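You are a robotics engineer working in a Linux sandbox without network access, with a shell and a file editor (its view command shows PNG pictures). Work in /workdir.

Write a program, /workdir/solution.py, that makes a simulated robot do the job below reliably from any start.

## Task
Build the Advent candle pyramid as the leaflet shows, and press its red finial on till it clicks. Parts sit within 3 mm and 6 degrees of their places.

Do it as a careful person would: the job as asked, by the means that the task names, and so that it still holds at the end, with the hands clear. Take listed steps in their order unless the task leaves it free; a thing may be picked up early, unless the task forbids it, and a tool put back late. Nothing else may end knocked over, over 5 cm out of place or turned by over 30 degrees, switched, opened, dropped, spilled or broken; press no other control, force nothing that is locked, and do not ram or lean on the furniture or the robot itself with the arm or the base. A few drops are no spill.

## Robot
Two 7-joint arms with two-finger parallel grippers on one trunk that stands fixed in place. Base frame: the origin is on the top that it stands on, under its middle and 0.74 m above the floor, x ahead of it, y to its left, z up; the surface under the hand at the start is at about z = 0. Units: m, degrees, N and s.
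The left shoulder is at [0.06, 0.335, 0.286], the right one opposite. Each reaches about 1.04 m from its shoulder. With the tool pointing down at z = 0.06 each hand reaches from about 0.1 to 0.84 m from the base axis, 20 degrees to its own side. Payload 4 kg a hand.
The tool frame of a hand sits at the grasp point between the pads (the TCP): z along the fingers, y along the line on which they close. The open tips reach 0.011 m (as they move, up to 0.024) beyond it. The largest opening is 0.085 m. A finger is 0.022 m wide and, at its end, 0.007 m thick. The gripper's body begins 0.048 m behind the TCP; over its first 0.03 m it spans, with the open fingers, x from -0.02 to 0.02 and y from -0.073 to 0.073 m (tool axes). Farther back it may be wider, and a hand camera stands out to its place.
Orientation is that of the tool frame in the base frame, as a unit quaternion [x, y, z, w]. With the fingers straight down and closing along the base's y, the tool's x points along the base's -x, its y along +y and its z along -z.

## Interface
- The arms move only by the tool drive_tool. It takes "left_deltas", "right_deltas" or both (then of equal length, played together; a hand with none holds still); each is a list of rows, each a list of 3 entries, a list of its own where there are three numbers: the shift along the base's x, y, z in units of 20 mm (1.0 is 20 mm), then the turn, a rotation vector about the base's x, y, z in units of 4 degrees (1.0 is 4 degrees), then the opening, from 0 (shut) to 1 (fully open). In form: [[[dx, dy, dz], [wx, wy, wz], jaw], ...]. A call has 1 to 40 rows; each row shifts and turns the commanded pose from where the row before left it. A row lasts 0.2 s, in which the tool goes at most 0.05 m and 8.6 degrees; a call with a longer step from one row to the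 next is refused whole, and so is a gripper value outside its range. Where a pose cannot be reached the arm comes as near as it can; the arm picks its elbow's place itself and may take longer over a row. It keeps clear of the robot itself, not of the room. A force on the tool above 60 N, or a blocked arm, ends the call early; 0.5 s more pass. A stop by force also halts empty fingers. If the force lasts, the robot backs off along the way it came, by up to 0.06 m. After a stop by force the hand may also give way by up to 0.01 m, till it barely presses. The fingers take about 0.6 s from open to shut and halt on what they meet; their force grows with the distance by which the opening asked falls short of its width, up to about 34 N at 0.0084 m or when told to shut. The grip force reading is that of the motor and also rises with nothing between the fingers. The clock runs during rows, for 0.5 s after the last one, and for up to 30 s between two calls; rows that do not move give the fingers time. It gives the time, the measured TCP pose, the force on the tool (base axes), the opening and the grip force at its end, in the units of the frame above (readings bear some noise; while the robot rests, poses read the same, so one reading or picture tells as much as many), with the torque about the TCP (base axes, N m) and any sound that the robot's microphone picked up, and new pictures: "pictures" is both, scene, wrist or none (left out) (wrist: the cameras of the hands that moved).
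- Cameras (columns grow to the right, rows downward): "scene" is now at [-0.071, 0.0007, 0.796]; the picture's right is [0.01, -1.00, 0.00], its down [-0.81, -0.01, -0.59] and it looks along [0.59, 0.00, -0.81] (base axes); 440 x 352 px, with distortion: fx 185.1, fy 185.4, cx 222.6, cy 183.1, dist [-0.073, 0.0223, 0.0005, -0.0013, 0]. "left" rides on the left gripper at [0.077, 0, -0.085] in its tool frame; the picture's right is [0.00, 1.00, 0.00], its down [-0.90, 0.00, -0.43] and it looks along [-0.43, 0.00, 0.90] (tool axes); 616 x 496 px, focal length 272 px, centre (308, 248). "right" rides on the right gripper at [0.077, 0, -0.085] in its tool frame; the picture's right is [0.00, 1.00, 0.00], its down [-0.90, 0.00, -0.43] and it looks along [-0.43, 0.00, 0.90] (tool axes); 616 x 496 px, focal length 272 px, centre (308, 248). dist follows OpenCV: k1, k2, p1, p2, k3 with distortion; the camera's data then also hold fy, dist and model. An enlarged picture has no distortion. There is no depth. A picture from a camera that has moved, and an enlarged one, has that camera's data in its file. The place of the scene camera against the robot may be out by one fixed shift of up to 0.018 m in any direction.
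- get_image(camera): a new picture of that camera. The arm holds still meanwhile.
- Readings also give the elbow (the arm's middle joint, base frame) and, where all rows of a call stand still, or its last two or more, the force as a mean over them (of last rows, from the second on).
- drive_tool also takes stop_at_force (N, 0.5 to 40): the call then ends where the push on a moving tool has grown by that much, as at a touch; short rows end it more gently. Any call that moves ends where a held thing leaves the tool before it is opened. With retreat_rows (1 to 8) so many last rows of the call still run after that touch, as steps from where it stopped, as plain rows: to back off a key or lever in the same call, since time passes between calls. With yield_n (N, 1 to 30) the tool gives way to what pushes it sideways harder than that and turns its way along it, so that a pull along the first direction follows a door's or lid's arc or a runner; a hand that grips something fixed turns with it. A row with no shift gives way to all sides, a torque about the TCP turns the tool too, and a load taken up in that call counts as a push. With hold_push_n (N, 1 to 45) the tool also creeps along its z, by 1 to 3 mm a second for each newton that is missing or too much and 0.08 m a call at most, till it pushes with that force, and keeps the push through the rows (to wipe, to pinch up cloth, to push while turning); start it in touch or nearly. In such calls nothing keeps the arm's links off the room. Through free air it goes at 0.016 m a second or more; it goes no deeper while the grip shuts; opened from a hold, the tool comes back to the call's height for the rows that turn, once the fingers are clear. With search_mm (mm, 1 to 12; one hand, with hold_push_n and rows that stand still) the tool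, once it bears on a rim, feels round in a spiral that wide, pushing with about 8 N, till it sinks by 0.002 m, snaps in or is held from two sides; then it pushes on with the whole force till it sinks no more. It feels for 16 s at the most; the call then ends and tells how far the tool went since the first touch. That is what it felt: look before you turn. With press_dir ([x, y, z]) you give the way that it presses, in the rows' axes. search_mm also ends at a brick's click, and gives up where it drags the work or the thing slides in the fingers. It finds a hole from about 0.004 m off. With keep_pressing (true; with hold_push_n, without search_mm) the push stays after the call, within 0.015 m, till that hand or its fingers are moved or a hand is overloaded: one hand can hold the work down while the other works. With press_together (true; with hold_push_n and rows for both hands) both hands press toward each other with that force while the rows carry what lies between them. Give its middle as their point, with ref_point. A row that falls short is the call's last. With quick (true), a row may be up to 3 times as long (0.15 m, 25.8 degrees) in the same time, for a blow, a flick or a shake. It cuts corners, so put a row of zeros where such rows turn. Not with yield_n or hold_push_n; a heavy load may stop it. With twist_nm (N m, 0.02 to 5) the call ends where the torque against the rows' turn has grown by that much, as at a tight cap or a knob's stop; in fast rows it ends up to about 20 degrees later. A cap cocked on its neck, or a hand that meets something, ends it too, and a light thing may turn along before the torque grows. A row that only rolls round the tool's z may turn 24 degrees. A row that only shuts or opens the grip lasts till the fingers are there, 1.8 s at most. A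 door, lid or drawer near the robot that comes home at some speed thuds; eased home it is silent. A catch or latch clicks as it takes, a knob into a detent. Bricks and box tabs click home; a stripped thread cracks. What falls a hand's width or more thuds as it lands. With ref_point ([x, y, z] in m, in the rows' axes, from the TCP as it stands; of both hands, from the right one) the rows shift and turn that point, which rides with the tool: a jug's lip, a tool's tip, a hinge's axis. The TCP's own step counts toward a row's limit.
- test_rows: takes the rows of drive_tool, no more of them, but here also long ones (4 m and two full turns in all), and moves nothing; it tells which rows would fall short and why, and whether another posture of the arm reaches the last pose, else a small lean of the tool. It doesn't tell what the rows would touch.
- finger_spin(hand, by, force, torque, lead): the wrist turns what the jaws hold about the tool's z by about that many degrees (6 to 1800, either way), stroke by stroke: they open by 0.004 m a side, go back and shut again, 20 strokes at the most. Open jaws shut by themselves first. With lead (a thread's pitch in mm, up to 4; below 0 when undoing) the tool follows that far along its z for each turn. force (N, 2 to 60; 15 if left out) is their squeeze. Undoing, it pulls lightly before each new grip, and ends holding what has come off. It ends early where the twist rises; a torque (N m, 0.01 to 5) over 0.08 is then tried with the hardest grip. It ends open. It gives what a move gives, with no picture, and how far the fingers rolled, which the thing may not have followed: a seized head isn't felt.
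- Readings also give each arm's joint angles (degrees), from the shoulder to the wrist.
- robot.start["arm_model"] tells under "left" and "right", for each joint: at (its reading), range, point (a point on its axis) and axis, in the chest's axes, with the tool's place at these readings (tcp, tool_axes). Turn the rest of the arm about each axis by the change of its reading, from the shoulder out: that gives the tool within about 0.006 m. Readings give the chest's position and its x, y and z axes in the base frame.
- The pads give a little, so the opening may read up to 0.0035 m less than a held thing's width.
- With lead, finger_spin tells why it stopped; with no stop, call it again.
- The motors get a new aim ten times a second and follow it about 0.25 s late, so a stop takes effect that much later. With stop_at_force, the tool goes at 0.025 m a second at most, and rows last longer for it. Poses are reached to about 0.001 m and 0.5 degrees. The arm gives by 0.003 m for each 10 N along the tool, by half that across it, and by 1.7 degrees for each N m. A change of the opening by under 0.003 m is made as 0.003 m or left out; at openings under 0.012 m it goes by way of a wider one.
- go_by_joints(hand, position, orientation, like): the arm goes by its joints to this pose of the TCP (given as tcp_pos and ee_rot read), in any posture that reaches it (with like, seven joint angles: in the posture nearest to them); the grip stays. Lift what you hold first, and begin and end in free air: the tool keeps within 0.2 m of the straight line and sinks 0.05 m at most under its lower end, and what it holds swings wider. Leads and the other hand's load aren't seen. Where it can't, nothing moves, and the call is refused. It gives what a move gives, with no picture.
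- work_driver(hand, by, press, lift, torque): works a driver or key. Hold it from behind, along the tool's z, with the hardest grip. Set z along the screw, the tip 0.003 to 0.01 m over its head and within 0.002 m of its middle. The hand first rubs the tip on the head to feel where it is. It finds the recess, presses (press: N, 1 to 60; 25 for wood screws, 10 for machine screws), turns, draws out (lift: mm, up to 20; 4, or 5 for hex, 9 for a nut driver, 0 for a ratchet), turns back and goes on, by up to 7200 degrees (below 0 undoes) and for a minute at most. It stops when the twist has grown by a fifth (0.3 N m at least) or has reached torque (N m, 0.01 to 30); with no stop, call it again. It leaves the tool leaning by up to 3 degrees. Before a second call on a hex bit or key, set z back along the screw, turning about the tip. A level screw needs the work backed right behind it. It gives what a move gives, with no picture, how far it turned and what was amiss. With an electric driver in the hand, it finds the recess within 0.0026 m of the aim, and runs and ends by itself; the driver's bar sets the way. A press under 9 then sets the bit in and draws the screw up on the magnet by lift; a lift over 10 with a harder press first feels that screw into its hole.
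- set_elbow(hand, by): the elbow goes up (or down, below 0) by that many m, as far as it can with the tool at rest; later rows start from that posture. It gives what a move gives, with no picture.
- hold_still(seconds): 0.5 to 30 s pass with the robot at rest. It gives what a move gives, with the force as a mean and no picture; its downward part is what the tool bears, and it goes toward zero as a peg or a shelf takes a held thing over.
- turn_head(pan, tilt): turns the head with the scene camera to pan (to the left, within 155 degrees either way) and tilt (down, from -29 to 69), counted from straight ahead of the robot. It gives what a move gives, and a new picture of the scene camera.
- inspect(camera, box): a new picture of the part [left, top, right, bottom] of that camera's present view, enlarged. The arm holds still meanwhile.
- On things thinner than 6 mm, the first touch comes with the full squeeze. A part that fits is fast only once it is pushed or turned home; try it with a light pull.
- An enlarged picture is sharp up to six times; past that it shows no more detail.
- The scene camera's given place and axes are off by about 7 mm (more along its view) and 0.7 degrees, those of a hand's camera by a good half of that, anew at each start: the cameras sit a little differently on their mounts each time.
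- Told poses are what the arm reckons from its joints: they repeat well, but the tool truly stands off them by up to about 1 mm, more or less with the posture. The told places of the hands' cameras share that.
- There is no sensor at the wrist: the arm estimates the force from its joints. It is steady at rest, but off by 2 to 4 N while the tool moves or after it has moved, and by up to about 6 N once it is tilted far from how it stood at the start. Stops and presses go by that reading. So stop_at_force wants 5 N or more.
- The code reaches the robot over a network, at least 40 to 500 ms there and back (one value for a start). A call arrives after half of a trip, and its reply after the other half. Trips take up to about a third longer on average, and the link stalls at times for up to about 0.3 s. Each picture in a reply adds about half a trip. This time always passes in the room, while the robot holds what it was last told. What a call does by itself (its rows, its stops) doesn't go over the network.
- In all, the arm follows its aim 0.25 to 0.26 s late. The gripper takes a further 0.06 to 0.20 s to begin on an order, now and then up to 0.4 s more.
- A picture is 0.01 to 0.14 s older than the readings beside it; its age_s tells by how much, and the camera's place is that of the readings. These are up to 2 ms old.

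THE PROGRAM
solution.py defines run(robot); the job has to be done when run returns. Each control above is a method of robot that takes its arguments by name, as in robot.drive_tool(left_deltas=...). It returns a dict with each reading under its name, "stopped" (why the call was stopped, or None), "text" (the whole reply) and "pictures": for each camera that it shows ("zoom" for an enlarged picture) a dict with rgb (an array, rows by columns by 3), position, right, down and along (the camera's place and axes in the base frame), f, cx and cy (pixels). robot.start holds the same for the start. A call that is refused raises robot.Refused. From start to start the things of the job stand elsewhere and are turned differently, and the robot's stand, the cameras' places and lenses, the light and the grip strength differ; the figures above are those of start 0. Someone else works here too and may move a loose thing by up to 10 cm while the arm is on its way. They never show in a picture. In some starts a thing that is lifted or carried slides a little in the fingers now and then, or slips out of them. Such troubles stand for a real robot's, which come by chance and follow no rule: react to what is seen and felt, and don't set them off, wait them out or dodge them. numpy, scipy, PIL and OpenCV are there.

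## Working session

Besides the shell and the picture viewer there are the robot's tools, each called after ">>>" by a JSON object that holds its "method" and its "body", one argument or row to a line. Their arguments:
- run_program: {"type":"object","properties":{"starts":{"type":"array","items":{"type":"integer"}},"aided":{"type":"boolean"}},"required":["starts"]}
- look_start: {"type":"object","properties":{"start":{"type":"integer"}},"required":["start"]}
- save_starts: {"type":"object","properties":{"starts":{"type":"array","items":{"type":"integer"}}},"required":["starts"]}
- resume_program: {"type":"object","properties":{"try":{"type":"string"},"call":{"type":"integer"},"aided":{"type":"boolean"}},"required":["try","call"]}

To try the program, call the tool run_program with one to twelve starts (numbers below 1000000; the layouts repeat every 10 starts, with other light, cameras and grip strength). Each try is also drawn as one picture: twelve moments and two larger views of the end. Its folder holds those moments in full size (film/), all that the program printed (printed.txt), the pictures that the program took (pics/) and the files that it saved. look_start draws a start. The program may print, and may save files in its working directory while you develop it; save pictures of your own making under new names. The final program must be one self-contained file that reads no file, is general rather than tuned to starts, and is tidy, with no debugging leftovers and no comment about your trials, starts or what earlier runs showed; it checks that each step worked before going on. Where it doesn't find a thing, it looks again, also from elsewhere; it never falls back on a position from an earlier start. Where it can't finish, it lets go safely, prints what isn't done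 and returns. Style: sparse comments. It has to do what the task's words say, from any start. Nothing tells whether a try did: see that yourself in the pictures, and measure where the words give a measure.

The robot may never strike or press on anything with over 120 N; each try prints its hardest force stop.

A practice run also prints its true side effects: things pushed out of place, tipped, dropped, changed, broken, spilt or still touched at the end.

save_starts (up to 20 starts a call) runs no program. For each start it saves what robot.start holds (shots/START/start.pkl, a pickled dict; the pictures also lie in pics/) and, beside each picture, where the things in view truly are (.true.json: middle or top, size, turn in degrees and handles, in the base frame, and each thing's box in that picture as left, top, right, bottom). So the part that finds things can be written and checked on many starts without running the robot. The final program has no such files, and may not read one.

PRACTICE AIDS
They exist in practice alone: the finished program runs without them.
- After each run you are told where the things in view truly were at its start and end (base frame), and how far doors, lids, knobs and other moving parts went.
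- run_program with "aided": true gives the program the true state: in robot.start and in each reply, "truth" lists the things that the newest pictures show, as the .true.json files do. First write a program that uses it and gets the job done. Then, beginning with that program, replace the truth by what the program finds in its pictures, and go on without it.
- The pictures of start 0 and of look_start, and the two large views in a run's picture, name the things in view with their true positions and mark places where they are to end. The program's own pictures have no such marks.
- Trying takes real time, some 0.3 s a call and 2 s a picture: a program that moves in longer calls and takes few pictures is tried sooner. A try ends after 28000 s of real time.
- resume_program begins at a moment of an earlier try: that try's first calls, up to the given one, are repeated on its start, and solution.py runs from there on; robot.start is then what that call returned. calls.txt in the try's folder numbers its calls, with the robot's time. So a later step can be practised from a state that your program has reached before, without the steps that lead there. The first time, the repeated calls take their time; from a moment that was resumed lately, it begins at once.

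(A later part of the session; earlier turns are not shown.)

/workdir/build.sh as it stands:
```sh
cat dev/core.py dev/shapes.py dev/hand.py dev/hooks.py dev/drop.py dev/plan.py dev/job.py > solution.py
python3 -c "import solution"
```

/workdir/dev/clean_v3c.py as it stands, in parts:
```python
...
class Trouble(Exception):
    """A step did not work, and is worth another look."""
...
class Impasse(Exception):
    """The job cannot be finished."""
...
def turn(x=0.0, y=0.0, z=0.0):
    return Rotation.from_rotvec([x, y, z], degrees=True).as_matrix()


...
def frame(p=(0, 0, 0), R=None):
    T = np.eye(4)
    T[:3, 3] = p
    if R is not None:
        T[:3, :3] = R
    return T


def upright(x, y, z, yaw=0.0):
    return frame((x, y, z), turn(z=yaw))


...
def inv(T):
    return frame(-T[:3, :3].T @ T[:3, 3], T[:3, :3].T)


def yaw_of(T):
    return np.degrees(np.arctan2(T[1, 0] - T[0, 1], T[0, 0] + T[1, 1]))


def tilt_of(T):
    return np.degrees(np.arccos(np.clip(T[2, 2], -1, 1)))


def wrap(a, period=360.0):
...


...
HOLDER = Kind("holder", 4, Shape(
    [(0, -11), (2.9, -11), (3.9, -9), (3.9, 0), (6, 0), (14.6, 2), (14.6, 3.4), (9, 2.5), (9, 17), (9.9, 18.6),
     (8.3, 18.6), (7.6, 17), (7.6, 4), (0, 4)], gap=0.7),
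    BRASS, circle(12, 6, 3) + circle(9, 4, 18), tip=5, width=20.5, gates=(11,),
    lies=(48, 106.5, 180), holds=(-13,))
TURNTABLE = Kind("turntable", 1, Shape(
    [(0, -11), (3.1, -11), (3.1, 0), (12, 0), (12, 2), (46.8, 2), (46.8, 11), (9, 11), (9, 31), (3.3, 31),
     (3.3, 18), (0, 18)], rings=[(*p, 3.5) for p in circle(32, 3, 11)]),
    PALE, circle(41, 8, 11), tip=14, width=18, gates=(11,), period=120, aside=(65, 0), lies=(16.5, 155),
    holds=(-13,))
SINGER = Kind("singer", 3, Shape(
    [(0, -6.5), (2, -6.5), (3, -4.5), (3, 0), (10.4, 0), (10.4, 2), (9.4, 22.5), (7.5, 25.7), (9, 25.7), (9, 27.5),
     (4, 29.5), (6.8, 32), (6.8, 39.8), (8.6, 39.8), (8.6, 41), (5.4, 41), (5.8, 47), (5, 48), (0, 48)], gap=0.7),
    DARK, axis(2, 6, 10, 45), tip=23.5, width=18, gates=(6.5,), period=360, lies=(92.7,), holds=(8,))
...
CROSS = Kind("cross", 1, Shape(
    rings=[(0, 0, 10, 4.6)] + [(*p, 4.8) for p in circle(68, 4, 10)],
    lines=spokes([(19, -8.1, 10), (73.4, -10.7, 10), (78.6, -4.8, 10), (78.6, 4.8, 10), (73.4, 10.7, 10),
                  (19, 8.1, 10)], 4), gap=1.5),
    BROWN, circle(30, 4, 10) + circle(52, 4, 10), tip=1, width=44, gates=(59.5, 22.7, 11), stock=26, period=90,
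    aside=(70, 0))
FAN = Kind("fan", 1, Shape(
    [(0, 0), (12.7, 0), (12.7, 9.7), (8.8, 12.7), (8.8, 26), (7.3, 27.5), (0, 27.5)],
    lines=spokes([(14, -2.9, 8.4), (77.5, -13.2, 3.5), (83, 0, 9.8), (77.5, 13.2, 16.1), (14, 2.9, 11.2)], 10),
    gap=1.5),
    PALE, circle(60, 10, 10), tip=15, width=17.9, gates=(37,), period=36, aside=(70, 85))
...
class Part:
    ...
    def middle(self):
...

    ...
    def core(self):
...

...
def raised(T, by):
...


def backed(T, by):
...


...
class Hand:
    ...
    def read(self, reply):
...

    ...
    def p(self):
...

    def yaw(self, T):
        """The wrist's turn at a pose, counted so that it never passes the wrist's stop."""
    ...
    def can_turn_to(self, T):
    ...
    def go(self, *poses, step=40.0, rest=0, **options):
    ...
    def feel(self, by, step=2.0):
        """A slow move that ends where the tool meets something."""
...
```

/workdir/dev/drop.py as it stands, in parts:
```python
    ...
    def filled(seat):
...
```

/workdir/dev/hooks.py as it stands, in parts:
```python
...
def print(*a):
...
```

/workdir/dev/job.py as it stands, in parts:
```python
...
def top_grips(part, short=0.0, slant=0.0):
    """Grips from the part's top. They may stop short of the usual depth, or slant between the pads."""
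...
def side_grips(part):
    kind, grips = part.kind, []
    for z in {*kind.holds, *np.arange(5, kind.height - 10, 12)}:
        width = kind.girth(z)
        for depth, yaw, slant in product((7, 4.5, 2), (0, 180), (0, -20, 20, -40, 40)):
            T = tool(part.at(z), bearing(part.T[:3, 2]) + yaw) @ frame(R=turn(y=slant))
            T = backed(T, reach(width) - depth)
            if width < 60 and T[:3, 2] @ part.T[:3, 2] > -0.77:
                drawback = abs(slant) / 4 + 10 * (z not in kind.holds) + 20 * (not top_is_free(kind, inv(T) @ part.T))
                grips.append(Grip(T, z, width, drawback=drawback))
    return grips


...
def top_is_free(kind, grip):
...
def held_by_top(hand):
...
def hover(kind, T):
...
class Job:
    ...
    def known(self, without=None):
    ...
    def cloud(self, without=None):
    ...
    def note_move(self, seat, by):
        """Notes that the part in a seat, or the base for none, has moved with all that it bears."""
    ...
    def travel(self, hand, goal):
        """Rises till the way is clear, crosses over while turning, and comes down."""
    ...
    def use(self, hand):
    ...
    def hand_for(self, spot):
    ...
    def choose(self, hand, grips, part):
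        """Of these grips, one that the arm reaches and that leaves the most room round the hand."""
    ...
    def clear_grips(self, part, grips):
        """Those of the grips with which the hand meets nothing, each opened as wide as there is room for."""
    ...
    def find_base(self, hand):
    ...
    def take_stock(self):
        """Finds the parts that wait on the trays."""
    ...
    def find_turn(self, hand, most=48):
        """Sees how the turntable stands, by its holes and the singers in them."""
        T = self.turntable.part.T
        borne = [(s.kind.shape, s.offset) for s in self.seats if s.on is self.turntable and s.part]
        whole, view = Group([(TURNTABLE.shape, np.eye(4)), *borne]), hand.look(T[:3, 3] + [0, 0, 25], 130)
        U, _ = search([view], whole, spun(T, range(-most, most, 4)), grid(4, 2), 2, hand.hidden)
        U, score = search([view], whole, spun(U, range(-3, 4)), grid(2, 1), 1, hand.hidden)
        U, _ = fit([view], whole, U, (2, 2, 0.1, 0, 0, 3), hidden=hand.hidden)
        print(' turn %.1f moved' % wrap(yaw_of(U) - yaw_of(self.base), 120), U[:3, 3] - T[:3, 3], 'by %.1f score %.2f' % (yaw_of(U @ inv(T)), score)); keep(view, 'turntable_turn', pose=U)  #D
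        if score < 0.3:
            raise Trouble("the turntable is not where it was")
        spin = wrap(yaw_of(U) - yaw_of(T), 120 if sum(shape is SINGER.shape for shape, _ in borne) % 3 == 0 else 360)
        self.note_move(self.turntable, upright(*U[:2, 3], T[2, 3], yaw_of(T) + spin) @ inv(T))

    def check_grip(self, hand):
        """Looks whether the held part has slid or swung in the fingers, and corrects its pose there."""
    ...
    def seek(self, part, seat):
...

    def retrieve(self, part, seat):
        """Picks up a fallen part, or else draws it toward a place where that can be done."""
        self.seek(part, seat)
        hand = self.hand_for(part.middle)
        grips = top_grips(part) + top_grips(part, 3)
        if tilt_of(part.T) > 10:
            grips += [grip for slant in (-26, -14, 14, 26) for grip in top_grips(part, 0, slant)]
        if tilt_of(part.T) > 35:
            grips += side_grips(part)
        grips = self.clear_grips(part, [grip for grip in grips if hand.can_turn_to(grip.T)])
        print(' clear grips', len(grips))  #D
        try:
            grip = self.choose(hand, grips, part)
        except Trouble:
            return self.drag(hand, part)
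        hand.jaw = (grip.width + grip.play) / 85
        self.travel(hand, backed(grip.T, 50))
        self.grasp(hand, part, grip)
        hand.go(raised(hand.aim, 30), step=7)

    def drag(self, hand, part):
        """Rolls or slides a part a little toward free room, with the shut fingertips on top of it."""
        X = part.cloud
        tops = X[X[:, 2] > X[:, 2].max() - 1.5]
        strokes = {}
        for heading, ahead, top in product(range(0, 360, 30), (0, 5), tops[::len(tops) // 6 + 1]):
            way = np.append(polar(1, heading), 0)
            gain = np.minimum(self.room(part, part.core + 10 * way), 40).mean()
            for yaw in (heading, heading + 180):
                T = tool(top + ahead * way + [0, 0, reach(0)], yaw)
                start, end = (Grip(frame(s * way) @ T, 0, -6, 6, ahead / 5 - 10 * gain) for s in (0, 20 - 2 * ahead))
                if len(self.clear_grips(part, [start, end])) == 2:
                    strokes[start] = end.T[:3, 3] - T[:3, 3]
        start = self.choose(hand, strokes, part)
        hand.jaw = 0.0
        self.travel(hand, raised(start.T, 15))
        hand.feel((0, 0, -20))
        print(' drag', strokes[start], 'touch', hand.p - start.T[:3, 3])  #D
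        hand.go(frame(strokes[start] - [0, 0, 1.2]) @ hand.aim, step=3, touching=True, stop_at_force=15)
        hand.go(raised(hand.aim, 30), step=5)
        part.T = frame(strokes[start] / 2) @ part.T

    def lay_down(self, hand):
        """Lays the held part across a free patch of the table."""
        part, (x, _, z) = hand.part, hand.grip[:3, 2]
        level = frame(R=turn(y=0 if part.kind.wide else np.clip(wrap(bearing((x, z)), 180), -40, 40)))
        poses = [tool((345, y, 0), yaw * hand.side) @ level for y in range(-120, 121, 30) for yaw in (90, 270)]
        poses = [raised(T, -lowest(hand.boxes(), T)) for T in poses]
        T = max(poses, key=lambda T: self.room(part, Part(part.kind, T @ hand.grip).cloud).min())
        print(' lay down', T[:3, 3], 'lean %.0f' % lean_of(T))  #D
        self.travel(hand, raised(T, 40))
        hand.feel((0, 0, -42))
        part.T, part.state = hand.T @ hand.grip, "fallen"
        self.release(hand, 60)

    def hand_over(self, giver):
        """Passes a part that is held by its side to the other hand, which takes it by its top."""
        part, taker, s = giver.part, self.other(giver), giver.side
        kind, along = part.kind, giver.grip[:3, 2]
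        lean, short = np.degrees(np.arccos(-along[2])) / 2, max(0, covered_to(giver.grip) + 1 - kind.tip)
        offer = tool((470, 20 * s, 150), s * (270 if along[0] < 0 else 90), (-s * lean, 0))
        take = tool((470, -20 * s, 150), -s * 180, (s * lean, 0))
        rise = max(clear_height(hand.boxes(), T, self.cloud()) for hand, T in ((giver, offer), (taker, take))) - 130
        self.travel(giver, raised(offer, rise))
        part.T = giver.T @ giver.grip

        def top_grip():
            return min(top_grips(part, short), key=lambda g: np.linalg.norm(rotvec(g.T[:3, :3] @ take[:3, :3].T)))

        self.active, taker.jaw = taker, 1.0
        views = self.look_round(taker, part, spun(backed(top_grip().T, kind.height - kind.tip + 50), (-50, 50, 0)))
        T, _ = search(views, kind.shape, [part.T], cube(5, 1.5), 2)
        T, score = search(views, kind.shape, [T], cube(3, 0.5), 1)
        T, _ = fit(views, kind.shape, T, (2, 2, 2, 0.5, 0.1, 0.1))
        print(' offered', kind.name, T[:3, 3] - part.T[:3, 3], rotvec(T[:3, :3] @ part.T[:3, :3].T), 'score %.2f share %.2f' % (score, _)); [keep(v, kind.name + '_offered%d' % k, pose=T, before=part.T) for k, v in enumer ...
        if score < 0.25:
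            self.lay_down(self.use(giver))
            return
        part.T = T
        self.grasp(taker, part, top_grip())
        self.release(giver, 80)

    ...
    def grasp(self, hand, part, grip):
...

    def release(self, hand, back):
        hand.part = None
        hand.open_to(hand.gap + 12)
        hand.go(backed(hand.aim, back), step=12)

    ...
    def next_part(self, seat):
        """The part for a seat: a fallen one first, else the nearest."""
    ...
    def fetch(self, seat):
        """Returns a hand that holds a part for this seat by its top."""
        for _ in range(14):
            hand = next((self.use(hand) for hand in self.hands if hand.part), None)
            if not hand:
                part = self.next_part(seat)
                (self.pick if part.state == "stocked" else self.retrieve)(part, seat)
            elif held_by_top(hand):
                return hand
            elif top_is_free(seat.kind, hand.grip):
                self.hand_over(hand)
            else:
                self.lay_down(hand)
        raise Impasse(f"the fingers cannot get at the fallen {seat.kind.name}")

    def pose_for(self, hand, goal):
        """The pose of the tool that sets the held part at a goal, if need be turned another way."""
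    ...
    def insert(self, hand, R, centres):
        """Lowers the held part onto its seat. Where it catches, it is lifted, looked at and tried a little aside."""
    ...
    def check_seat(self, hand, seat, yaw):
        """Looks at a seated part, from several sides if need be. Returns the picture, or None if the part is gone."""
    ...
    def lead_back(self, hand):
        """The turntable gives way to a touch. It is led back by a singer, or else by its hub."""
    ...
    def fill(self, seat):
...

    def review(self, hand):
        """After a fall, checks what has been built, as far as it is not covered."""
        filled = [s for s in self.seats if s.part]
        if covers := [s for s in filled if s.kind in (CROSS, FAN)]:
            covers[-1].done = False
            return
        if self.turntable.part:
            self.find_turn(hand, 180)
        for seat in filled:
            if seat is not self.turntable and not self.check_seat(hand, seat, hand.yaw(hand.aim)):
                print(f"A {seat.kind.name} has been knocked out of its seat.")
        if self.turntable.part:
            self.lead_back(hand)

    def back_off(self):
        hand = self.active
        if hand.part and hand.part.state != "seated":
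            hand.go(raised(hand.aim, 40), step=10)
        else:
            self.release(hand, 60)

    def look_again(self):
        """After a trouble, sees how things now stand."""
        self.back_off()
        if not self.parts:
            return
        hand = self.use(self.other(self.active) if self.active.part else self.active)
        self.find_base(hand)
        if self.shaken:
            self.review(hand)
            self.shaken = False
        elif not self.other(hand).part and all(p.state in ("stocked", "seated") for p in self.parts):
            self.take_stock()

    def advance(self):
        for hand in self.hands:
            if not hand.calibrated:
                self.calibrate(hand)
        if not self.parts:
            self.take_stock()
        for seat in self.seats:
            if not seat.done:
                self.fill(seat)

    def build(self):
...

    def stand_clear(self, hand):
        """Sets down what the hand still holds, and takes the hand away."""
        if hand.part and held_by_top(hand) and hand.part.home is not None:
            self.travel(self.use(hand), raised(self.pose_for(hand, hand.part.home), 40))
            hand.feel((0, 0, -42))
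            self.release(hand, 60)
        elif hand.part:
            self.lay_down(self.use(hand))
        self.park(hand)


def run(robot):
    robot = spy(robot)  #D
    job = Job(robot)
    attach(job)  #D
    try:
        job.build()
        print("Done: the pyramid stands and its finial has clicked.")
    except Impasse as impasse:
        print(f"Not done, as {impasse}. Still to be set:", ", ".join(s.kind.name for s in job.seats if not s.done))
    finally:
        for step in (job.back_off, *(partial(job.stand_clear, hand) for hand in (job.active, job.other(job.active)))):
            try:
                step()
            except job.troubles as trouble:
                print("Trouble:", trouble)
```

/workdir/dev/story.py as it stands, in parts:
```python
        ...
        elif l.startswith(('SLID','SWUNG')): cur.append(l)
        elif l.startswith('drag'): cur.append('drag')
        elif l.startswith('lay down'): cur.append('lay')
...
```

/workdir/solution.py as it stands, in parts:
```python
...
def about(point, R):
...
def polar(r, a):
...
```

```bash
cd /workdir && cp dev/job.py dev/job_v3c.py && python3 - <<'E'
s=open('dev/job.py').read()
def rep(old,new,count=1):
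    global s
    assert s.count(old)==count,(s.count(old),old)
    s=s.replace(old,new)

rep('''    kind, grips = part.kind, []
    for z in''','''    kind, grips = part.kind, []
    depths = [10.5] if tilt_of(part.T) > 135 else [7, 4.5, 2]
    for z in''')
rep("product((7, 4.5, 2), (0, 180)","product(depths, (0, 180)")

# find_turn does not insist
rep('''        if score < 0.3:
            raise Trouble("the turntable is not where it was")
        spin = wrap(yaw_of(U) - yaw_of(T), 120 if sum(shape is SINGER.shape for shape, _ in borne) % 3 == 0 else 360)
        self.note_move(self.turntable, upright(*U[:2, 3], T[2, 3], yaw_of(T) + spin) @ inv(T))
''','''        spin = wrap(yaw_of(U) - yaw_of(T), 120 if sum(shape is SINGER.shape for shape, _ in borne) % 3 == 0 else 360)
        if score > 0.3:
            self.note_move(self.turntable, upright(*U[:2, 3], T[2, 3], yaw_of(T) + spin) @ inv(T))
''')

old=s[s.index('    def retrieve(self'):s.index('    def drag(self')]
new='''    def retrieve(self, part, seat):
        """Picks up a fallen part, or else makes room for that."""
        for other in [p for p in self.parts if p.state == "lost" and p is not part] + [part]:
            self.seek(other, seat)
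        hand = self.hand_for(part.middle)
        grips = top_grips(part) + top_grips(part, 3)
        if tilt_of(part.T) > 10:
            grips += [grip for slant in (-26, -14, 14, 26) for grip in top_grips(part, 0, slant)]
        if tilt_of(part.T) > 35:
            grips += side_grips(part)
        grips = self.clear_grips(part, [grip for grip in grips if hand.can_turn_to(grip.T)])
        print(' clear grips', len(grips))  #D
        try:
            grip = self.choose(hand, grips, part)
        except Trouble:
            return self.make_room(hand, part, seat)
        self.seize(hand, part, grip)
        hand.go(raised(hand.aim, 30), step=7)

    def make_room(self, hand, part, seat):
        near = [p for p in self.known(part) if cdist(p.cloud[:, :2], part.core[:, :2]).min() < 50]
        if lying := [p for p in near if p.state == "fallen" and p.kind.height > part.kind.height]:
            self.retrieve(lying[0], seat)
        elif filled := [s for s in self.seats if s.part in near and s.kind not in (HOLDER, TURNTABLE)]:
            self.unseat(filled[-1])
        else:
            self.drag(hand, part)

    def unseat(self, seat):
        """Takes a part that is in the way back to its tray."""
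        part = seat.part
        print(' unseat', part.kind.name, part.T[:3, 3])  #D
        hand = self.hand_for((part.T if part.home is None else part.home)[:3, 3])
        if self.check_seat(hand, seat, 180 * hand.side):
            self.seize(hand, part, self.choose(hand, self.clear_grips(part, top_grips(part)), part))
            part.state, seat.part, seat.done = "fallen", None, False
            hand.go(raised(hand.aim, part.kind.gates[0] + 15), step=5)
            self.put_back(hand)

    def put_back(self, hand):
        """Puts the held part back on its tray, if this hand can."""
        part = hand.part
        if part and part.home is not None and held_by_top(hand) and hand.side * part.home[1, 3] > 0:
            pose = self.pose_for(hand, part.home)
            T, gates = pose @ hand.grip, part.kind.gates
            self.travel(self.use(hand), raised(pose, max(50, gates[0] + 20)))
            self.check_grip(hand)
            self.insert(hand, T[:3, :3], [T[:3, 3]] * len(gates))
            part.T, part.state = T, "stocked"
            self.release(hand, 60)

'''
s=s.replace(old,new)

rep('''        """Lays the held part across a free patch of the table."""
        part, (x, _, z)''','''        """Lays the held part across a free patch of the table."""
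        if not hand.part:
            return
        part, (x, _, z)''')
rep("        self.travel(hand, raised(T, 40))\n        hand.feel((0, 0, -42))\n        part.T, part.state = hand.T","        self.travel(self.use(hand), raised(T, 40))\n        hand.feel((0, 0, -42))\n        part.T, part.state = hand.T")
rep("            self.lay_down(self.use(giver))\n            return\n","            return self.lay_down(giver)\n")

rep('''    def release(self, hand, back):''','''    def seize(self, hand, part, grip):
        hand.jaw = (grip.width + grip.play) / 85
        self.travel(hand, backed(grip.T, 50))
        self.grasp(hand, part, grip)

    def release(self, hand, back):''')

old=s[s.index('        for _ in range(14):'):s.index('        raise Impasse(f"the fingers cannot')]
new='''        for _ in range(30):
            hand = next((self.use(hand) for hand in self.hands if hand.part), None)
            cage = [s for s in self.seats if s.part and s.part.middle[2] > 70]
            if not hand and seat.kind is SINGER and cage:
                self.unseat(cage[-1])
            elif not hand:
                part = self.next_part(seat)
                (self.pick if part.state == "stocked" else self.retrieve)(part, seat)
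            elif hand.part.kind is seat.kind and held_by_top(hand):
                return hand
            elif hand.part.kind is seat.kind and top_is_free(seat.kind, hand.grip):
                self.hand_over(hand)
            else:
                self.lay_down(hand)
'''
s=s.replace(old,new)

rep('''        hand.jaw = (grip.width + grip.play) / 85
        self.travel(hand, hover(part.kind, grip.T))
        self.grasp(hand, part, grip)
        spot = (by @ part.T @ inv(hand.grip))[:2, 3]
        hand.go(frame((*spot, hand.aim[2, 3]), (by @ hand.aim)[:3, :3]), touching=True)
''','''        self.seize(hand, part, grip)
        if part.kind.wide:
            self.check_grip(hand)
        T = by @ part.T @ inv(hand.grip)
        hand.go(frame((*T[:2, 3], hand.aim[2, 3]), turn(z=yaw_of(T @ inv(hand.aim))) @ hand.aim[:3, :3]), touching=True)
''')

old=s[s.index('    def review(self'):s.index('    def back_off(self')]
new='''    def review(self, hand):
        """After a fall, checks what has been built."""
        for seat in self.seats:
            if seat.part and seat is not self.turntable and not self.check_seat(hand, seat, hand.yaw(hand.aim)):
                print(f"A {seat.kind.name} has been knocked out of its seat.")
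        if self.turntable.part:
            self.lead_back(hand)

'''
s=s.replace(old,new)
old=s[s.index('        self.find_base(hand)\n        if self.shaken:'):s.index('    def advance(self')]
new='''        self.find_base(hand)
        covers = [s for s in self.seats if s.part and s.kind in (CROSS, FAN)]
        if self.turntable.part and not covers:
            self.find_turn(hand, 180)
        if self.shaken and covers:
            covers[-1].done = False
        elif self.shaken:
            self.review(hand)
        elif not self.other(hand).part and all(p.state in ("stocked", "seated") for p in self.parts):
            self.take_stock()
        self.shaken = False

'''
s=s.replace(old,new)
rep('''        for seat in self.seats:
            if not seat.done:
                self.fill(seat)
''','''        while open_seats := [seat for seat in self.seats if not seat.done]:
            self.fill(open_seats[0])
''')
old=s[s.index('    def stand_clear(self'):s.index('def run(robot)')]
new='''    def stand_clear(self):
        """Sets down what the hands still hold, and takes them away."""
        hands = self.active, self.other(self.active)
        for step in [self.back_off] + [partial(s, hand) for hand in hands
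                                       for s in (self.put_back, self.lay_down, self.park)]:
            try:
                step()
            except self.troubles as trouble:
                print("Trouble:", trouble)


'''
s=s.replace(old,new)
old=s[s.index('        for step in (job.back_off'):]
s=s.replace(old,'        job.stand_clear()\n')
open('dev/job.py','w').write(s)
E
sh build.sh; cat dev/plan_drops4.py
```

```text
SALT = 0
PLAN = lambda seed, rng: ({int(rng.integers(0, 4)), int(rng.integers(5, 8)), int(rng.integers(8, 12)), int(rng.integers(12, 16))}, 16)
WHERE = lambda rng: rng.uniform(0, 1) ** 1.7
```

```bash
cd /workdir && cat > dev/plan.py <<'E'
SALT = 2
PLAN = lambda seed, rng: ([{16}, {16}, {16}, {15, 19}, {14, 19}, {4, 19}, {17, 19}, {4, 18}, set(), set()][seed % 10], 20)
WHERE = lambda rng: rng.uniform(0.15, 1)
def EXTRA(job, seed, rng):
    if seed % 10 < 8: return
    fill, todo = job.fill, [{2, 6, 13, 18}, {1, 9, 14, 17}][seed % 10 - 8]
    def shifted(seat):
        k = job.seats.index(seat)
        if k in todo:
            todo.discard(k)
            a = rng.uniform(0, 360); d = polar(rng.uniform(30, 100), a); d[1] = np.clip(d[1], -50, 50)
            if seed % 10 == 8:
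                by = frame((*d, 0)) @ about(job.base[:3, 3], turn(z=rng.uniform(-20, 20)))
                job.note_move(None, by)
            else:
                s = 1 if job.next_part(seat).T[1, 3] > 0 else -1
                by = frame((*d, 0)) @ about(job.trays[s][0][:3, 3], turn(z=rng.uniform(-15, 15)))
                job.trays[s] = by @ job.trays[s][0], job.trays[s][1]
                for p in job.parts:
                    if p.state == 'stocked' and p.T[1, 3] * s > 0: p.T = p.home = by @ p.T
            print('DROP fake move', k, d, '%.0f' % yaw_of(by))
        return fill(seat)
    job.fill = shifted
E
sh build.sh && sed -i "s/        elif l.startswith('drag'): cur.append('drag')/        elif l.startswith('drag'): cur.append('drag')\n        elif l.startswith('unseat'): cur.append('UN-'+l.split()[1][:3])/" dev/story.py && grep -n "unseat\|def seize" solution.py | head
```

```text
1280:            self.unseat(filled[-1])
1284:    def unseat(self, seat):
1287:        print(' unseat', part.kind.name, part.T[:3, 3])  #D
1386:    def seize(self, hand, part, grip):
1429:                self.unseat(cage[-1])
```

>>> {"method": "run_program", "body": {
  "starts": [500,501,502,503,504,505,506,507,508,509]
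}}

```text
start 500: the program ran to its end; ended at 1358 s after 932 calls; force stops 0; side effects: none; picture: runs/030_start500/film.png
truly, at the start (base frame, m): pyramid base middle [0.544, -0.033, 0.01], turned 76.0 degrees; pyramid turntable middle [0.45, -0.333, 0.026], turned 89.0 degrees; carol singer middle [0.594, -0.389, 0.037], turned 89.0 degrees; carol singer middle [0.595, -0.337, 0.037], turned 89.0 degrees; carol singer middle [0.597, -0.285, 0.037], turned 89.0 degrees; turned pillar middle [0.359, -0.383, 0.076], turned 89.0 degrees; brass candle holder middle [0.539, -0.388, 0.02], turned 89.0 degrees; turned pillar middle [0.36, -0.331, 0.076], turned 89.0 degrees; brass candle holder middle [0.54, -0.336, 0.02], turned 89.0 degrees; turned pillar middle [0.362, -0.279, 0.076], turned 89.0 degrees; brass candle holder middle [0.542, -0.284, 0.02], turned 89.0 degrees; turned pillar middle [0.363, -0.227, 0.076], turned 89.0 degrees; brass candle holder middle [0.543, -0.232, 0.02], turned 89.0 degrees; pyramid shaft middle [0.453, -0.229, 0.085], turned 89.0 degrees; red pyramid candle middle [0.35, 0.21, 0.038], turned 90.0 degrees; red pyramid candle middle [0.405, 0.21, 0.038], turned 90.0 degrees
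truly, at the end (base frame, m): pyramid base middle [0.544, -0.033, 0.01], turned 76.0 degrees; pyramid turntable middle [0.544, -0.033, 0.03], turned 75.0 degrees; carol singer middle [0.522, -0.055, 0.052], turned -44.0 degrees; carol singer middle [0.535, -0.002, 0.052], turned -165.0 degrees; carol singer middle [0.575, -0.041, 0.052], turned 76.0 degrees; turned pillar middle [0.527, -0.099, 0.08], turned 74.0 degrees; brass candle holder middle [0.475, -0.074, 0.024], turned 89.0 degrees; turned pillar middle [0.478, -0.017, 0.08], turned 19.0 degrees; brass candle holder middle [0.585, -0.102, 0.024], turned 90.0 degrees; turned pillar middle [0.61, -0.05, 0.08], turned 45.0 degrees; brass candle holder middle [0.503, 0.035, 0.024], turned 89.0 degrees; turned pillar middle [0.56, 0.033, 0.08], turned 45.0 degrees; brass candle holder middle [0.612, 0.008, 0.024], turned 135.0 degrees; pyramid shaft middle [0.544, -0.033, 0.12], turned 45.0 degrees; red pyramid candle middle [0.584, -0.102, 0.058], turned 90.0 degrees; red pyramid candle middle [0.474, -0.075, 0.058], turned 90.0 degrees
Done: the pyramid stands and its finial has clicked.

start 501: the program ran to its end; ended at 947 s after 635 calls; force stops 0; side effects: none; picture: runs/030_start501/film.png
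truly, at the start (base frame, m): pyramid base middle [0.556, -0.052, 0.01], turned 96.0 degrees; pyramid turntable middle [0.445, -0.336, 0.026], turned 90.0 degrees; carol singer middle [0.59, -0.388, 0.037], turned 90.0 degrees; carol singer middle [0.59, -0.336, 0.037], turned 90.0 degrees; carol singer middle [0.59, -0.284, 0.037], turned 90.0 degrees; turned pillar middle [0.355, -0.388, 0.076], turned 90.0 degrees; brass candle holder middle [0.535, -0.388, 0.02], turned 90.0 degrees; turned pillar middle [0.355, -0.336, 0.076], turned 90.0 degrees; brass candle holder middle [0.535, -0.336, 0.02], turned 90.0 degrees; turned pillar middle [0.355, -0.284, 0.076], turned 90.0 degrees; brass candle holder middle [0.535, -0.284, 0.02], turned 90.0 degrees; turned pillar middle [0.355, -0.232, 0.076], turned 90.0 degrees; brass candle holder middle [0.535, -0.232, 0.02], turned 90.0 degrees; pyramid shaft middle [0.445, -0.232, 0.085], turned 90.0 degrees; red pyramid candle middle [0.353, 0.199, 0.038], turned 93.0 degrees; red pyramid candle middle [0.408, 0.202, 0.038], turned 93.0 degrees
truly, at the end (base frame, m): pyramid base middle [0.556, -0.052, 0.01], turned 96.0 degrees; pyramid turntable middle [0.556, -0.052, 0.03], turned 96.0 degrees; carol singer middle [0.544, -0.081, 0.052], turned -23.0 degrees; carol singer middle [0.537, -0.026, 0.052], turned -144.0 degrees; carol singer middle [0.588, -0.049, 0.052], turned 96.0 degrees; turned pillar middle [0.564, -0.12, 0.08], turned 83.0 degrees; brass candle holder middle [0.506, -0.115, 0.024], turned 96.0 degrees; turned pillar middle [0.489, -0.059, 0.08], turned 141.0 degrees; brass candle holder middle [0.494, -0.002, 0.024], turned 96.0 degrees; turned pillar middle [0.549, 0.015, 0.08], turned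 51.0 degrees; brass candle holder middle [0.607, 0.01, 0.024], turned 142.0 degrees; pyramid shaft middle [0.556, -0.052, 0.12], turned 159.0 degrees; red pyramid candle middle [0.619, -0.102, 0.058], turned 99.0 degrees; red pyramid candle middle [0.506, -0.115, 0.058], turned 99.0 degrees; red pyramid candle middle [0.494, -0.002, 0.058], turned 104.0 degrees; red pyramid candle middle [0.607, 0.01, 0.058], turned 99.0 degrees
Done: the pyramid stands and its finial has clicked.

start 502: the program ran to its end; ended at 1507 s after 923 calls; force stops 0; side effects: none; picture: runs/030_start502/film.png
truly, at the start (base frame, m): pyramid base middle [0.55, -0.014, 0.01], turned 83.0 degrees; pyramid turntable middle [0.464, -0.332, 0.026], turned 91.0 degrees; carol singer middle [0.609, -0.382, 0.037], turned 91.0 degrees; carol singer middle [0.609, -0.33, 0.037], turned 91.0 degrees; carol singer middle [0.608, -0.278, 0.037], turned 91.0 degrees; turned pillar middle [0.374, -0.385, 0.076], turned 91.0 degrees; brass candle holder middle [0.554, -0.383, 0.02], turned 91.0 degrees; turned pillar middle [0.374, -0.333, 0.076], turned 91.0 degrees; brass candle holder middle [0.554, -0.331, 0.02], turned 91.0 degrees; turned pillar middle [0.373, -0.281, 0.076], turned 91.0 degrees; brass candle holder middle [0.553, -0.279, 0.02], turned 91.0 degrees; turned pillar middle [0.372, -0.229, 0.076], turned 91.0 degrees; brass candle holder middle [0.552, -0.227, 0.02], turned 91.0 degrees; pyramid shaft middle [0.462, -0.228, 0.085], turned 91.0 degrees; red pyramid candle middle [0.35, 0.21, 0.038], turned 90.0 degrees; red pyramid candle middle [0.405, 0.21, 0.038], turned 90.0 degrees
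truly, at the end (base frame, m): pyramid base middle [0.55, -0.015, 0.01], turned 83.0 degrees; pyramid turntable middle [0.55, -0.015, 0.03], turned 83.0 degrees; carol singer middle [0.531, -0.041, 0.052], turned -34.0 degrees; carol singer middle [0.537, 0.015, 0.052], turned -157.0 degrees; carol singer middle [0.581, -0.018, 0.052], turned 84.0 degrees; turned pillar middle [0.542, -0.082, 0.08], turned 84.0 degrees; brass candle holder middle [0.487, -0.064, 0.024], turned 84.0 degrees; turned pillar middle [0.482, -0.006, 0.08], turned 128.0 degrees; brass candle holder middle [0.6, -0.078, 0.024], turned 84.0 degrees; turned pillar middle [0.618, -0.023, 0.08], turned 39.0 degrees; brass candle holder middle [0.501, 0.049, 0.024], turned 39.0 degrees; turned pillar middle [0.559, 0.053, 0.08], turned 129.0 degrees; brass candle holder middle [0.613, 0.035, 0.024], turned 128.0 degrees; pyramid shaft middle [0.549, -0.015, 0.12], turned 69.0 degrees; red pyramid candle middle [0.487, -0.064, 0.058], turned 83.0 degrees; red pyramid candle middle [0.501, 0.048, 0.058], turned 83.0 degrees
Done: the pyramid stands and its finial has clicked.

start 503: the program ran to its end; ended at 1741 s after 654 calls; force stops 0; side effects: none; picture: runs/030_start503/film.png
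truly, at the start (base frame, m): pyramid base middle [0.519, -0.049, 0.01], turned 93.0 degrees; pyramid turntable middle [0.461, -0.346, 0.026], turned 86.0 degrees; carol singer middle [0.603, -0.407, 0.037], turned 86.0 degrees; carol singer middle [0.606, -0.355, 0.037], turned 86.0 degrees; carol singer middle [0.609, -0.303, 0.037], turned 86.0 degrees; turned pillar middle [0.368, -0.392, 0.076], turned 86.0 degrees; brass candle holder middle [0.548, -0.403, 0.02], turned 86.0 degrees; turned pillar middle [0.371, -0.34, 0.076], turned 86.0 degrees; brass candle holder middle [0.551, -0.352, 0.02], turned 86.0 degrees; turned pillar middle [0.375, -0.288, 0.076], turned 86.0 degrees; brass candle holder middle [0.554, -0.3, 0.02], turned 86.0 degrees; turned pillar middle [0.378, -0.237, 0.076], turned 86.0 degrees; brass candle holder middle [0.558, -0.248, 0.02], turned 86.0 degrees; pyramid shaft middle [0.468, -0.242, 0.085], turned 86.0 degrees; red pyramid candle middle [0.35, 0.2, 0.038], turned 91.0 degrees; red pyramid candle middle [0.405, 0.201, 0.038], turned 91.0 degrees
truly, at the end (base frame, m): pyramid base middle [0.514, -0.039, 0.01], turned 101.0 degrees; pyramid turntable middle [0.513, -0.039, 0.03], turned 100.0 degrees; carol singer middle [0.503, -0.069, 0.052], turned -19.0 degrees; carol singer middle [0.492, -0.015, 0.052], turned -141.0 degrees; carol singer middle [0.545, -0.034, 0.052], turned 106.0 degrees; turned pillar middle [0.564, -0.058, 0.035], turned 171.0 degrees; brass candle holder middle [0.469, -0.106, 0.024], turned 97.0 degrees; turned pillar middle [0.447, -0.052, 0.08], turned 53.0 degrees; brass candle holder middle [0.58, -0.084, 0.024], turned 100.0 degrees; turned pillar middle [0.587, -0.03, 0.081],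 turned 56.0 degrees; brass candle holder middle [0.448, 0.005, 0.024], turned 97.0 degrees; turned pillar middle [0.345, 0.028, 0.008], turned 0.0 degrees; brass candle holder middle [0.559, 0.027, 0.024], turned 157.0 degrees; pyramid shaft middle [0.467, -0.242, 0.085], turned 86.0 degrees; red pyramid candle middle [0.58, -0.084, 0.058], turned 105.0 degrees; red pyramid candle middle [0.469, -0.106, 0.058], turned 103.0 degrees
Not done, as too many troubles. Still to be set: pillar, pillar, shaft, cross, fan, finial

start 504: the program ran to its end; ended at 1038 s after 677 calls; force stops 0; side effects: none; picture: runs/030_start504/film.png
truly, at the start (base frame, m): pyramid base middle [0.506, -0.035, 0.01], turned 75.0 degrees; pyramid turntable middle [0.457, -0.336, 0.026], turned 92.0 degrees; carol singer middle [0.604, -0.383, 0.037], turned 92.0 degrees; carol singer middle [0.602, -0.331, 0.037], turned 92.0 degrees; carol singer middle [0.6, -0.279, 0.037], turned 92.0 degrees; turned pillar middle [0.369, -0.391, 0.076], turned 92.0 degrees; brass candle holder middle [0.549, -0.385, 0.02], turned 92.0 degrees; turned pillar middle [0.367, -0.339, 0.076], turned 92.0 degrees; brass candle holder middle [0.547, -0.333, 0.02], turned 92.0 degrees; turned pillar middle [0.365, -0.287, 0.076], turned 92.0 degrees; brass candle holder middle [0.545, -0.281, 0.02], turned 92.0 degrees; turned pillar middle [0.364, -0.235, 0.076], turned 92.0 degrees; brass candle holder middle [0.544, -0.229, 0.02], turned 92.0 degrees; pyramid shaft middle [0.454, -0.232, 0.085], turned 92.0 degrees; red pyramid candle middle [0.351, 0.197, 0.038], turned 93.0 degrees; red pyramid candle middle [0.406, 0.2, 0.038], turned 93.0 degrees
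truly, at the end (base frame, m): pyramid base middle [0.506, -0.035, 0.01], turned 75.0 degrees; pyramid turntable middle [0.506, -0.035, 0.03], turned 74.0 degrees; carol singer middle [0.483, -0.057, 0.052], turned -44.0 degrees; carol singer middle [0.498, -0.004, 0.052], turned -165.0 degrees; carol singer middle [0.537, -0.044, 0.052], turned 75.0 degrees; turned pillar middle [0.488, -0.101, 0.08], turned 92.0 degrees; brass candle holder middle [0.437, -0.076, 0.024], turned 92.0 degrees; turned pillar middle [0.44, -0.018, 0.08], turned 105.0 degrees; brass candle holder middle [0.547, -0.104, 0.024], turned 93.0 degrees; turned pillar middle [0.572, -0.052, 0.08], turned 137.0 degrees; brass candle holder middle [0.465, 0.034, 0.024], turned 92.0 degrees; turned pillar middle [0.523, 0.03, 0.08], turned 137.0 degrees; brass candle holder middle [0.575, 0.005, 0.024], turned 138.0 degrees; pyramid shaft middle [0.507, -0.035, 0.12], turned 91.0 degrees; red pyramid candle middle [0.437, -0.076, 0.058], turned 93.0 degrees; red pyramid candle middle [0.465, 0.034, 0.058], turned 93.0 degrees
Done: the pyramid stands and its finial has clicked.

start 505: the program crashed; ended at 1293 s after 764 calls; force stops 0; side effects: none; picture: runs/030_start505/film.png
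truly, at the start (base frame, m): pyramid base middle [0.525, -0.052, 0.01], turned 71.0 degrees; pyramid turntable middle [0.443, -0.336, 0.026], turned 89.0 degrees; carol singer middle [0.588, -0.39, 0.037], turned 89.0 degrees; carol singer middle [0.588, -0.338, 0.037], turned 89.0 degrees; carol singer middle [0.589, -0.286, 0.037], turned 89.0 degrees; turned pillar middle [0.353, -0.387, 0.076], turned 89.0 degrees; brass candle holder middle [0.533, -0.389, 0.02], turned 89.0 degrees; turned pillar middle [0.353, -0.335, 0.076], turned 89.0 degrees; brass candle holder middle [0.533, -0.337, 0.02], turned 89.0 degrees; turned pillar middle [0.354, -0.283, 0.076], turned 89.0 degrees; brass candle holder middle [0.534, -0.285, 0.02], turned 89.0 degrees; turned pillar middle [0.355, -0.231, 0.076], turned 89.0 degrees; brass candle holder middle [0.535, -0.233, 0.02], turned 89.0 degrees; pyramid shaft middle [0.445, -0.232, 0.085], turned 89.0 degrees; red pyramid candle middle [0.355, 0.198, 0.038], turned 95.0 degrees; red pyramid candle middle [0.41, 0.202, 0.038], turned 95.0 degrees
truly, at the end (base frame, m): pyramid base middle [0.525, -0.052, 0.01], turned 71.0 degrees; pyramid turntable middle [0.525, -0.052, 0.03], turned -47.0 degrees; carol singer middle [0.518, -0.021, 0.052], turned -168.0 degrees; carol singer middle [0.555, -0.062, 0.052], turned 71.0 degrees; carol singer middle [0.501, -0.073, 0.052], turned -44.0 degrees; turned pillar middle [0.503, -0.116, 0.08], turned 85.0 degrees; brass candle holder middle [0.453, -0.088, 0.024], turned 79.0 degrees; turned pillar middle [0.46, -0.03, 0.08], turned 40.0 degrees; brass candle holder middle [0.56, -0.124, 0.024], turned 86.0 degrees; turned pillar middle [0.589, -0.074, 0.08], turned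 41.0 degrees; brass candle holder middle [0.489, 0.02, 0.024], turned 86.0 degrees; turned pillar middle [0.547, 0.012, 0.08], turned 40.0 degrees; brass candle holder middle [0.597, -0.017, 0.024], turned 131.0 degrees; pyramid shaft middle [0.525, -0.052, 0.12], turned 88.0 degrees; red pyramid candle middle [0.56, -0.124, 0.058], turned 91.0 degrees; red pyramid candle middle [0.453, -0.088, 0.058], turned 94.0 degrees
Traceback (most recent call last):
  File "solution.py", line 1658, in run
    job.build()
    ~~~~~~~~~^^
  File "solution.py", line 1636, in build
    return self.advance()
           ~~~~~~~~~~~~^^
  File "solution.py", line 1629, in advance
    self.fill(open_seats[0])
    ~~~~~~~~~^^^^^^^^^^^^^^^
  File "solution.py", line 833, in filled
    return fill(seat)
  File "solution.py", line 1577, in fill
    self.place(self.fetch(seat), seat)
               ~~~~~~~~~~^^^^^^
  File "solution.py", line 1431, in fetch
    part = self.next_part(seat)
  File "solution.py", line 1417, in next_part
    goal = self.goal(seat)
  File "solution.py", line 978, in goal
    T = seat.on.part.T if seat.on else self.base
        ^^^^^^^^^^^^^^
AttributeError: 'NoneType' object has no attribute 'T'

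start 506: the program ran to its end; ended at 2184 s after 1310 calls; force stops 0; side effects: none; picture: runs/030_start506/film.png
truly, at the start (base frame, m): pyramid base middle [0.534, -0.034, 0.01], turned 79.0 degrees; pyramid turntable middle [0.474, -0.33, 0.026], turned 89.0 degrees; carol singer middle [0.619, -0.383, 0.037], turned 89.0 degrees; carol singer middle [0.619, -0.331, 0.037], turned 89.0 degrees; carol singer middle [0.62, -0.279, 0.037], turned 89.0 degrees; turned pillar middle [0.384, -0.381, 0.076], turned 89.0 degrees; brass candle holder middle [0.564, -0.383, 0.02], turned 89.0 degrees; turned pillar middle [0.384, -0.329, 0.076], turned 89.0 degrees; brass candle holder middle [0.564, -0.331, 0.02], turned 89.0 degrees; turned pillar middle [0.385, -0.277, 0.076], turned 89.0 degrees; brass candle holder middle [0.565, -0.279, 0.02], turned 89.0 degrees; turned pillar middle [0.385, -0.225, 0.076], turned 89.0 degrees; brass candle holder middle [0.565, -0.227, 0.02], turned 89.0 degrees; pyramid shaft middle [0.475, -0.226, 0.085], turned 89.0 degrees; red pyramid candle middle [0.35, 0.21, 0.038], turned 90.0 degrees; red pyramid candle middle [0.405, 0.21, 0.038], turned 90.0 degrees
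truly, at the end (base frame, m): pyramid base middle [0.534, -0.035, 0.01], turned 79.0 degrees; pyramid turntable middle [0.534, -0.035, 0.031], turned 76.0 degrees; carol singer middle [0.542, -0.057, 0.04], turned -106.0 degrees; carol singer middle [0.618, -0.383, 0.037], turned 104.0 degrees; carol singer middle [0.564, -0.044, 0.053], turned 77.0 degrees; turned pillar middle [0.344, 0.026, 0.008], turned 0.0 degrees; brass candle holder middle [0.468, -0.08, 0.024], turned 95.0 degrees; turned pillar middle [0.384, -0.328, 0.076], turned 51.0 degrees; brass candle holder middle [0.58, -0.101, 0.024], turned 93.0 degrees; turned pillar middle [0.384, -0.276, 0.076], turned 91.0 degrees; brass candle holder middle [0.489, 0.031, 0.024], turned 93.0 degrees; turned pillar middle [0.384, -0.225, 0.076], turned -180.0 degrees; brass candle holder middle [0.601, 0.01, 0.024], turned 139.0 degrees; pyramid shaft middle [0.475, -0.225, 0.085], turned 103.0 degrees; red pyramid candle middle [0.58, -0.101, 0.058], turned 93.0 degrees; red pyramid candle middle [0.468, -0.08, 0.058], turned 100.0 degrees
Not done, as too many troubles. Still to be set: singer, singer, pillar, pillar, pillar, pillar, shaft, cross, fan, finial

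start 507: the program ran to its end; ended at 1248 s after 296 calls; force stops 0; side effects: none; picture: runs/030_start507/film.png
truly, at the start (base frame, m): pyramid base middle [0.496, -0.018, 0.01], turned 99.0 degrees; pyramid turntable middle [0.454, -0.345, 0.026], turned 88.0 degrees; carol singer middle [0.597, -0.401, 0.037], turned 88.0 degrees; carol singer middle [0.599, -0.349, 0.037], turned 88.0 degrees; carol singer middle [0.601, -0.297, 0.037], turned 88.0 degrees; turned pillar middle [0.362, -0.394, 0.076], turned 88.0 degrees; brass candle holder middle [0.542, -0.4, 0.02], turned 88.0 degrees; turned pillar middle [0.364, -0.342, 0.076], turned 88.0 degrees; brass candle holder middle [0.544, -0.348, 0.02], turned 88.0 degrees; turned pillar middle [0.366, -0.29, 0.076], turned 88.0 degrees; brass candle holder middle [0.546, -0.296, 0.02], turned 88.0 degrees; turned pillar middle [0.367, -0.238, 0.076], turned 88.0 degrees; brass candle holder middle [0.547, -0.244, 0.02], turned 88.0 degrees; pyramid shaft middle [0.457, -0.241, 0.085], turned 88.0 degrees; red pyramid candle middle [0.35, 0.21, 0.038], turned 90.0 degrees; red pyramid candle middle [0.405, 0.21, 0.038], turned 90.0 degrees
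truly, at the end (base frame, m): pyramid base middle [0.496, -0.018, 0.01], turned 99.0 degrees; pyramid turntable middle [0.403, -0.14, 0.021], turned -88.0 degrees; carol singer middle [0.597, -0.401, 0.037], turned 88.0 degrees; carol singer middle [0.599, -0.349, 0.037], turned 88.0 degrees; carol singer middle [0.6, -0.297, 0.037], turned 88.0 degrees; turned pillar middle [0.362, -0.394, 0.076], turned 88.0 degrees; brass candle holder middle [0.449, -0.083, 0.024], turned 74.0 degrees; turned pillar middle [0.364, -0.342, 0.076], turned 88.0 degrees; brass candle holder middle [0.561, -0.065, 0.024], turned 83.0 degrees; turned pillar middle [0.366, -0.29, 0.076], turned 88.0 degrees; brass candle holder middle [0.431, 0.029, 0.024], turned 82.0 degrees; turned pillar middle [0.367, -0.238, 0.076], turned 88.0 degrees; brass candle holder middle [0.543, 0.047, 0.024], turned 128.0 degrees; pyramid shaft middle [0.457, -0.241, 0.085], turned 88.0 degrees; red pyramid candle middle [0.35, 0.21, 0.038], turned 90.0 degrees; red pyramid candle middle [0.405, 0.21, 0.038], turned 90.0 degrees
Not done, as the fallen turntable is nowhere to be seen. Still to be set: turntable, singer, singer, singer, candle, candle, candle, candle, pillar, pillar, pillar, pillar, shaft, cross, fan, finial

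start 508: the program ran to its end; ended at 1822 s after 704 calls; force stops 0; side effects: pyramid candle on the floor; picture: runs/030_start508/film.png
truly, at the start (base frame, m): pyramid base middle [0.496, -0.029, 0.01], turned 65.0 degrees; pyramid turntable middle [0.453, -0.343, 0.026], turned 83.0 degrees; carol singer middle [0.591, -0.411, 0.037], turned 83.0 degrees; carol singer middle [0.597, -0.36, 0.037], turned 83.0 degrees; carol singer middle [0.603, -0.308, 0.037], turned 83.0 degrees; turned pillar middle [0.358, -0.384, 0.076], turned 83.0 degrees; brass candle holder middle [0.537, -0.405, 0.02], turned 83.0 degrees; turned pillar middle [0.364, -0.333, 0.076], turned 83.0 degrees; brass candle holder middle [0.543, -0.353, 0.02], turned 83.0 degrees; turned pillar middle [0.37, -0.281, 0.076], turned 83.0 degrees; brass candle holder middle [0.549, -0.302, 0.02], turned 83.0 degrees; turned pillar middle [0.376, -0.229, 0.076], turned 83.0 degrees; brass candle holder middle [0.555, -0.25, 0.02], turned 83.0 degrees; pyramid shaft middle [0.465, -0.24, 0.085], turned 83.0 degrees; red pyramid candle middle [0.35, 0.21, 0.038], turned 90.0 degrees; red pyramid candle middle [0.405, 0.21, 0.038], turned 90.0 degrees
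truly, at the end (base frame, m): pyramid base middle [0.494, -0.022, 0.01], turned 63.0 degrees; pyramid turntable middle [0.492, 0.084, 0.039], turned -33.0 degrees; carol singer middle [0.297, 0.129, 0.009], turned -179.0 degrees; carol singer middle [0.451, 0.166, 0.009], turned -103.0 degrees; carol singer middle [0.437, 0.101, 0.009], turned -40.0 degrees; turned pillar middle [0.536, -0.165, 0.018], turned 42.0 degrees; brass candle holder middle [0.417, -0.046, 0.024], turned 90.0 degrees; turned pillar middle [0.426, 0.039, 0.079], turned 40.0 degrees; brass candle holder middle [0.518, -0.098, 0.024], turned 127.0 degrees; turned pillar middle [0.612, -0.124, 0.018], turned 37.0 degrees; brass candle holder middle [0.469, 0.054, 0.024], turned 126.0 degrees; turned pillar middle [0.381, 0.044, 0.008], turned 151.0 degrees; brass candle holder middle [0.571, 0.0, 0.028], turned 145.0 degrees; pyramid shaft middle [0.404, 0.089, 0.049], turned -125.0 degrees; red pyramid candle middle [0.518, -0.098, 0.058], turned 96.0 degrees; red pyramid candle middle [0.417, -0.046, 0.058], turned 101.0 degrees
Not done, as too many troubles. Still to be set: fan, finial

start 509: the program ran to its end; ended at 1165 s after 617 calls; force stops 0; side effects: none; picture: runs/030_start509/film.png
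truly, at the start (base frame, m): pyramid base middle [0.507, -0.025, 0.01], turned 81.0 degrees; pyramid turntable middle [0.445, -0.336, 0.026], turned 90.0 degrees; carol singer middle [0.59, -0.388, 0.037], turned 90.0 degrees; carol singer middle [0.59, -0.336, 0.037], turned 90.0 degrees; carol singer middle [0.59, -0.284, 0.037], turned 90.0 degrees; turned pillar middle [0.355, -0.388, 0.076], turned 90.0 degrees; brass candle holder middle [0.535, -0.388, 0.02], turned 90.0 degrees; turned pillar middle [0.355, -0.336, 0.076], turned 90.0 degrees; brass candle holder middle [0.535, -0.336, 0.02], turned 90.0 degrees; turned pillar middle [0.355, -0.284, 0.076], turned 90.0 degrees; brass candle holder middle [0.535, -0.284, 0.02], turned 90.0 degrees; turned pillar middle [0.355, -0.232, 0.076], turned 90.0 degrees; brass candle holder middle [0.535, -0.232, 0.02], turned 90.0 degrees; pyramid shaft middle [0.445, -0.232, 0.085], turned 90.0 degrees; red pyramid candle middle [0.35, 0.213, 0.038], turned 93.0 degrees; red pyramid candle middle [0.405, 0.215, 0.038], turned 93.0 degrees
truly, at the end (base frame, m): pyramid base middle [0.507, -0.025, 0.01], turned 81.0 degrees; pyramid turntable middle [0.508, -0.026, 0.03], turned 81.0 degrees; carol singer middle [0.487, -0.05, 0.052], turned -39.0 degrees; carol singer middle [0.497, 0.004, 0.052], turned -159.0 degrees; carol singer middle [0.539, -0.031, 0.052], turned 81.0 degrees; turned pillar middle [0.497, -0.093, 0.08], turned 95.0 degrees; brass candle holder middle [0.442, -0.073, 0.024], turned 96.0 degrees; turned pillar middle [0.44, -0.015, 0.08], turned 155.0 degrees; turned pillar middle [0.575, -0.036, 0.08], turned 51.0 degrees; brass candle holder middle [0.461, 0.039, 0.024], turned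 95.0 degrees; turned pillar middle [0.518, 0.042, 0.08], turned 141.0 degrees; brass candle holder middle [0.572, 0.022, 0.024], turned 141.0 degrees; pyramid shaft middle [0.508, -0.026, 0.12], turned 95.0 degrees; red pyramid candle middle [0.554, -0.091, 0.058], turned 98.0 degrees; red pyramid candle middle [0.442, -0.073, 0.058], turned 98.0 degrees; red pyramid candle middle [0.461, 0.039, 0.058], turned 98.0 degrees
Done: the pyramid stands and its finial has clicked.
```

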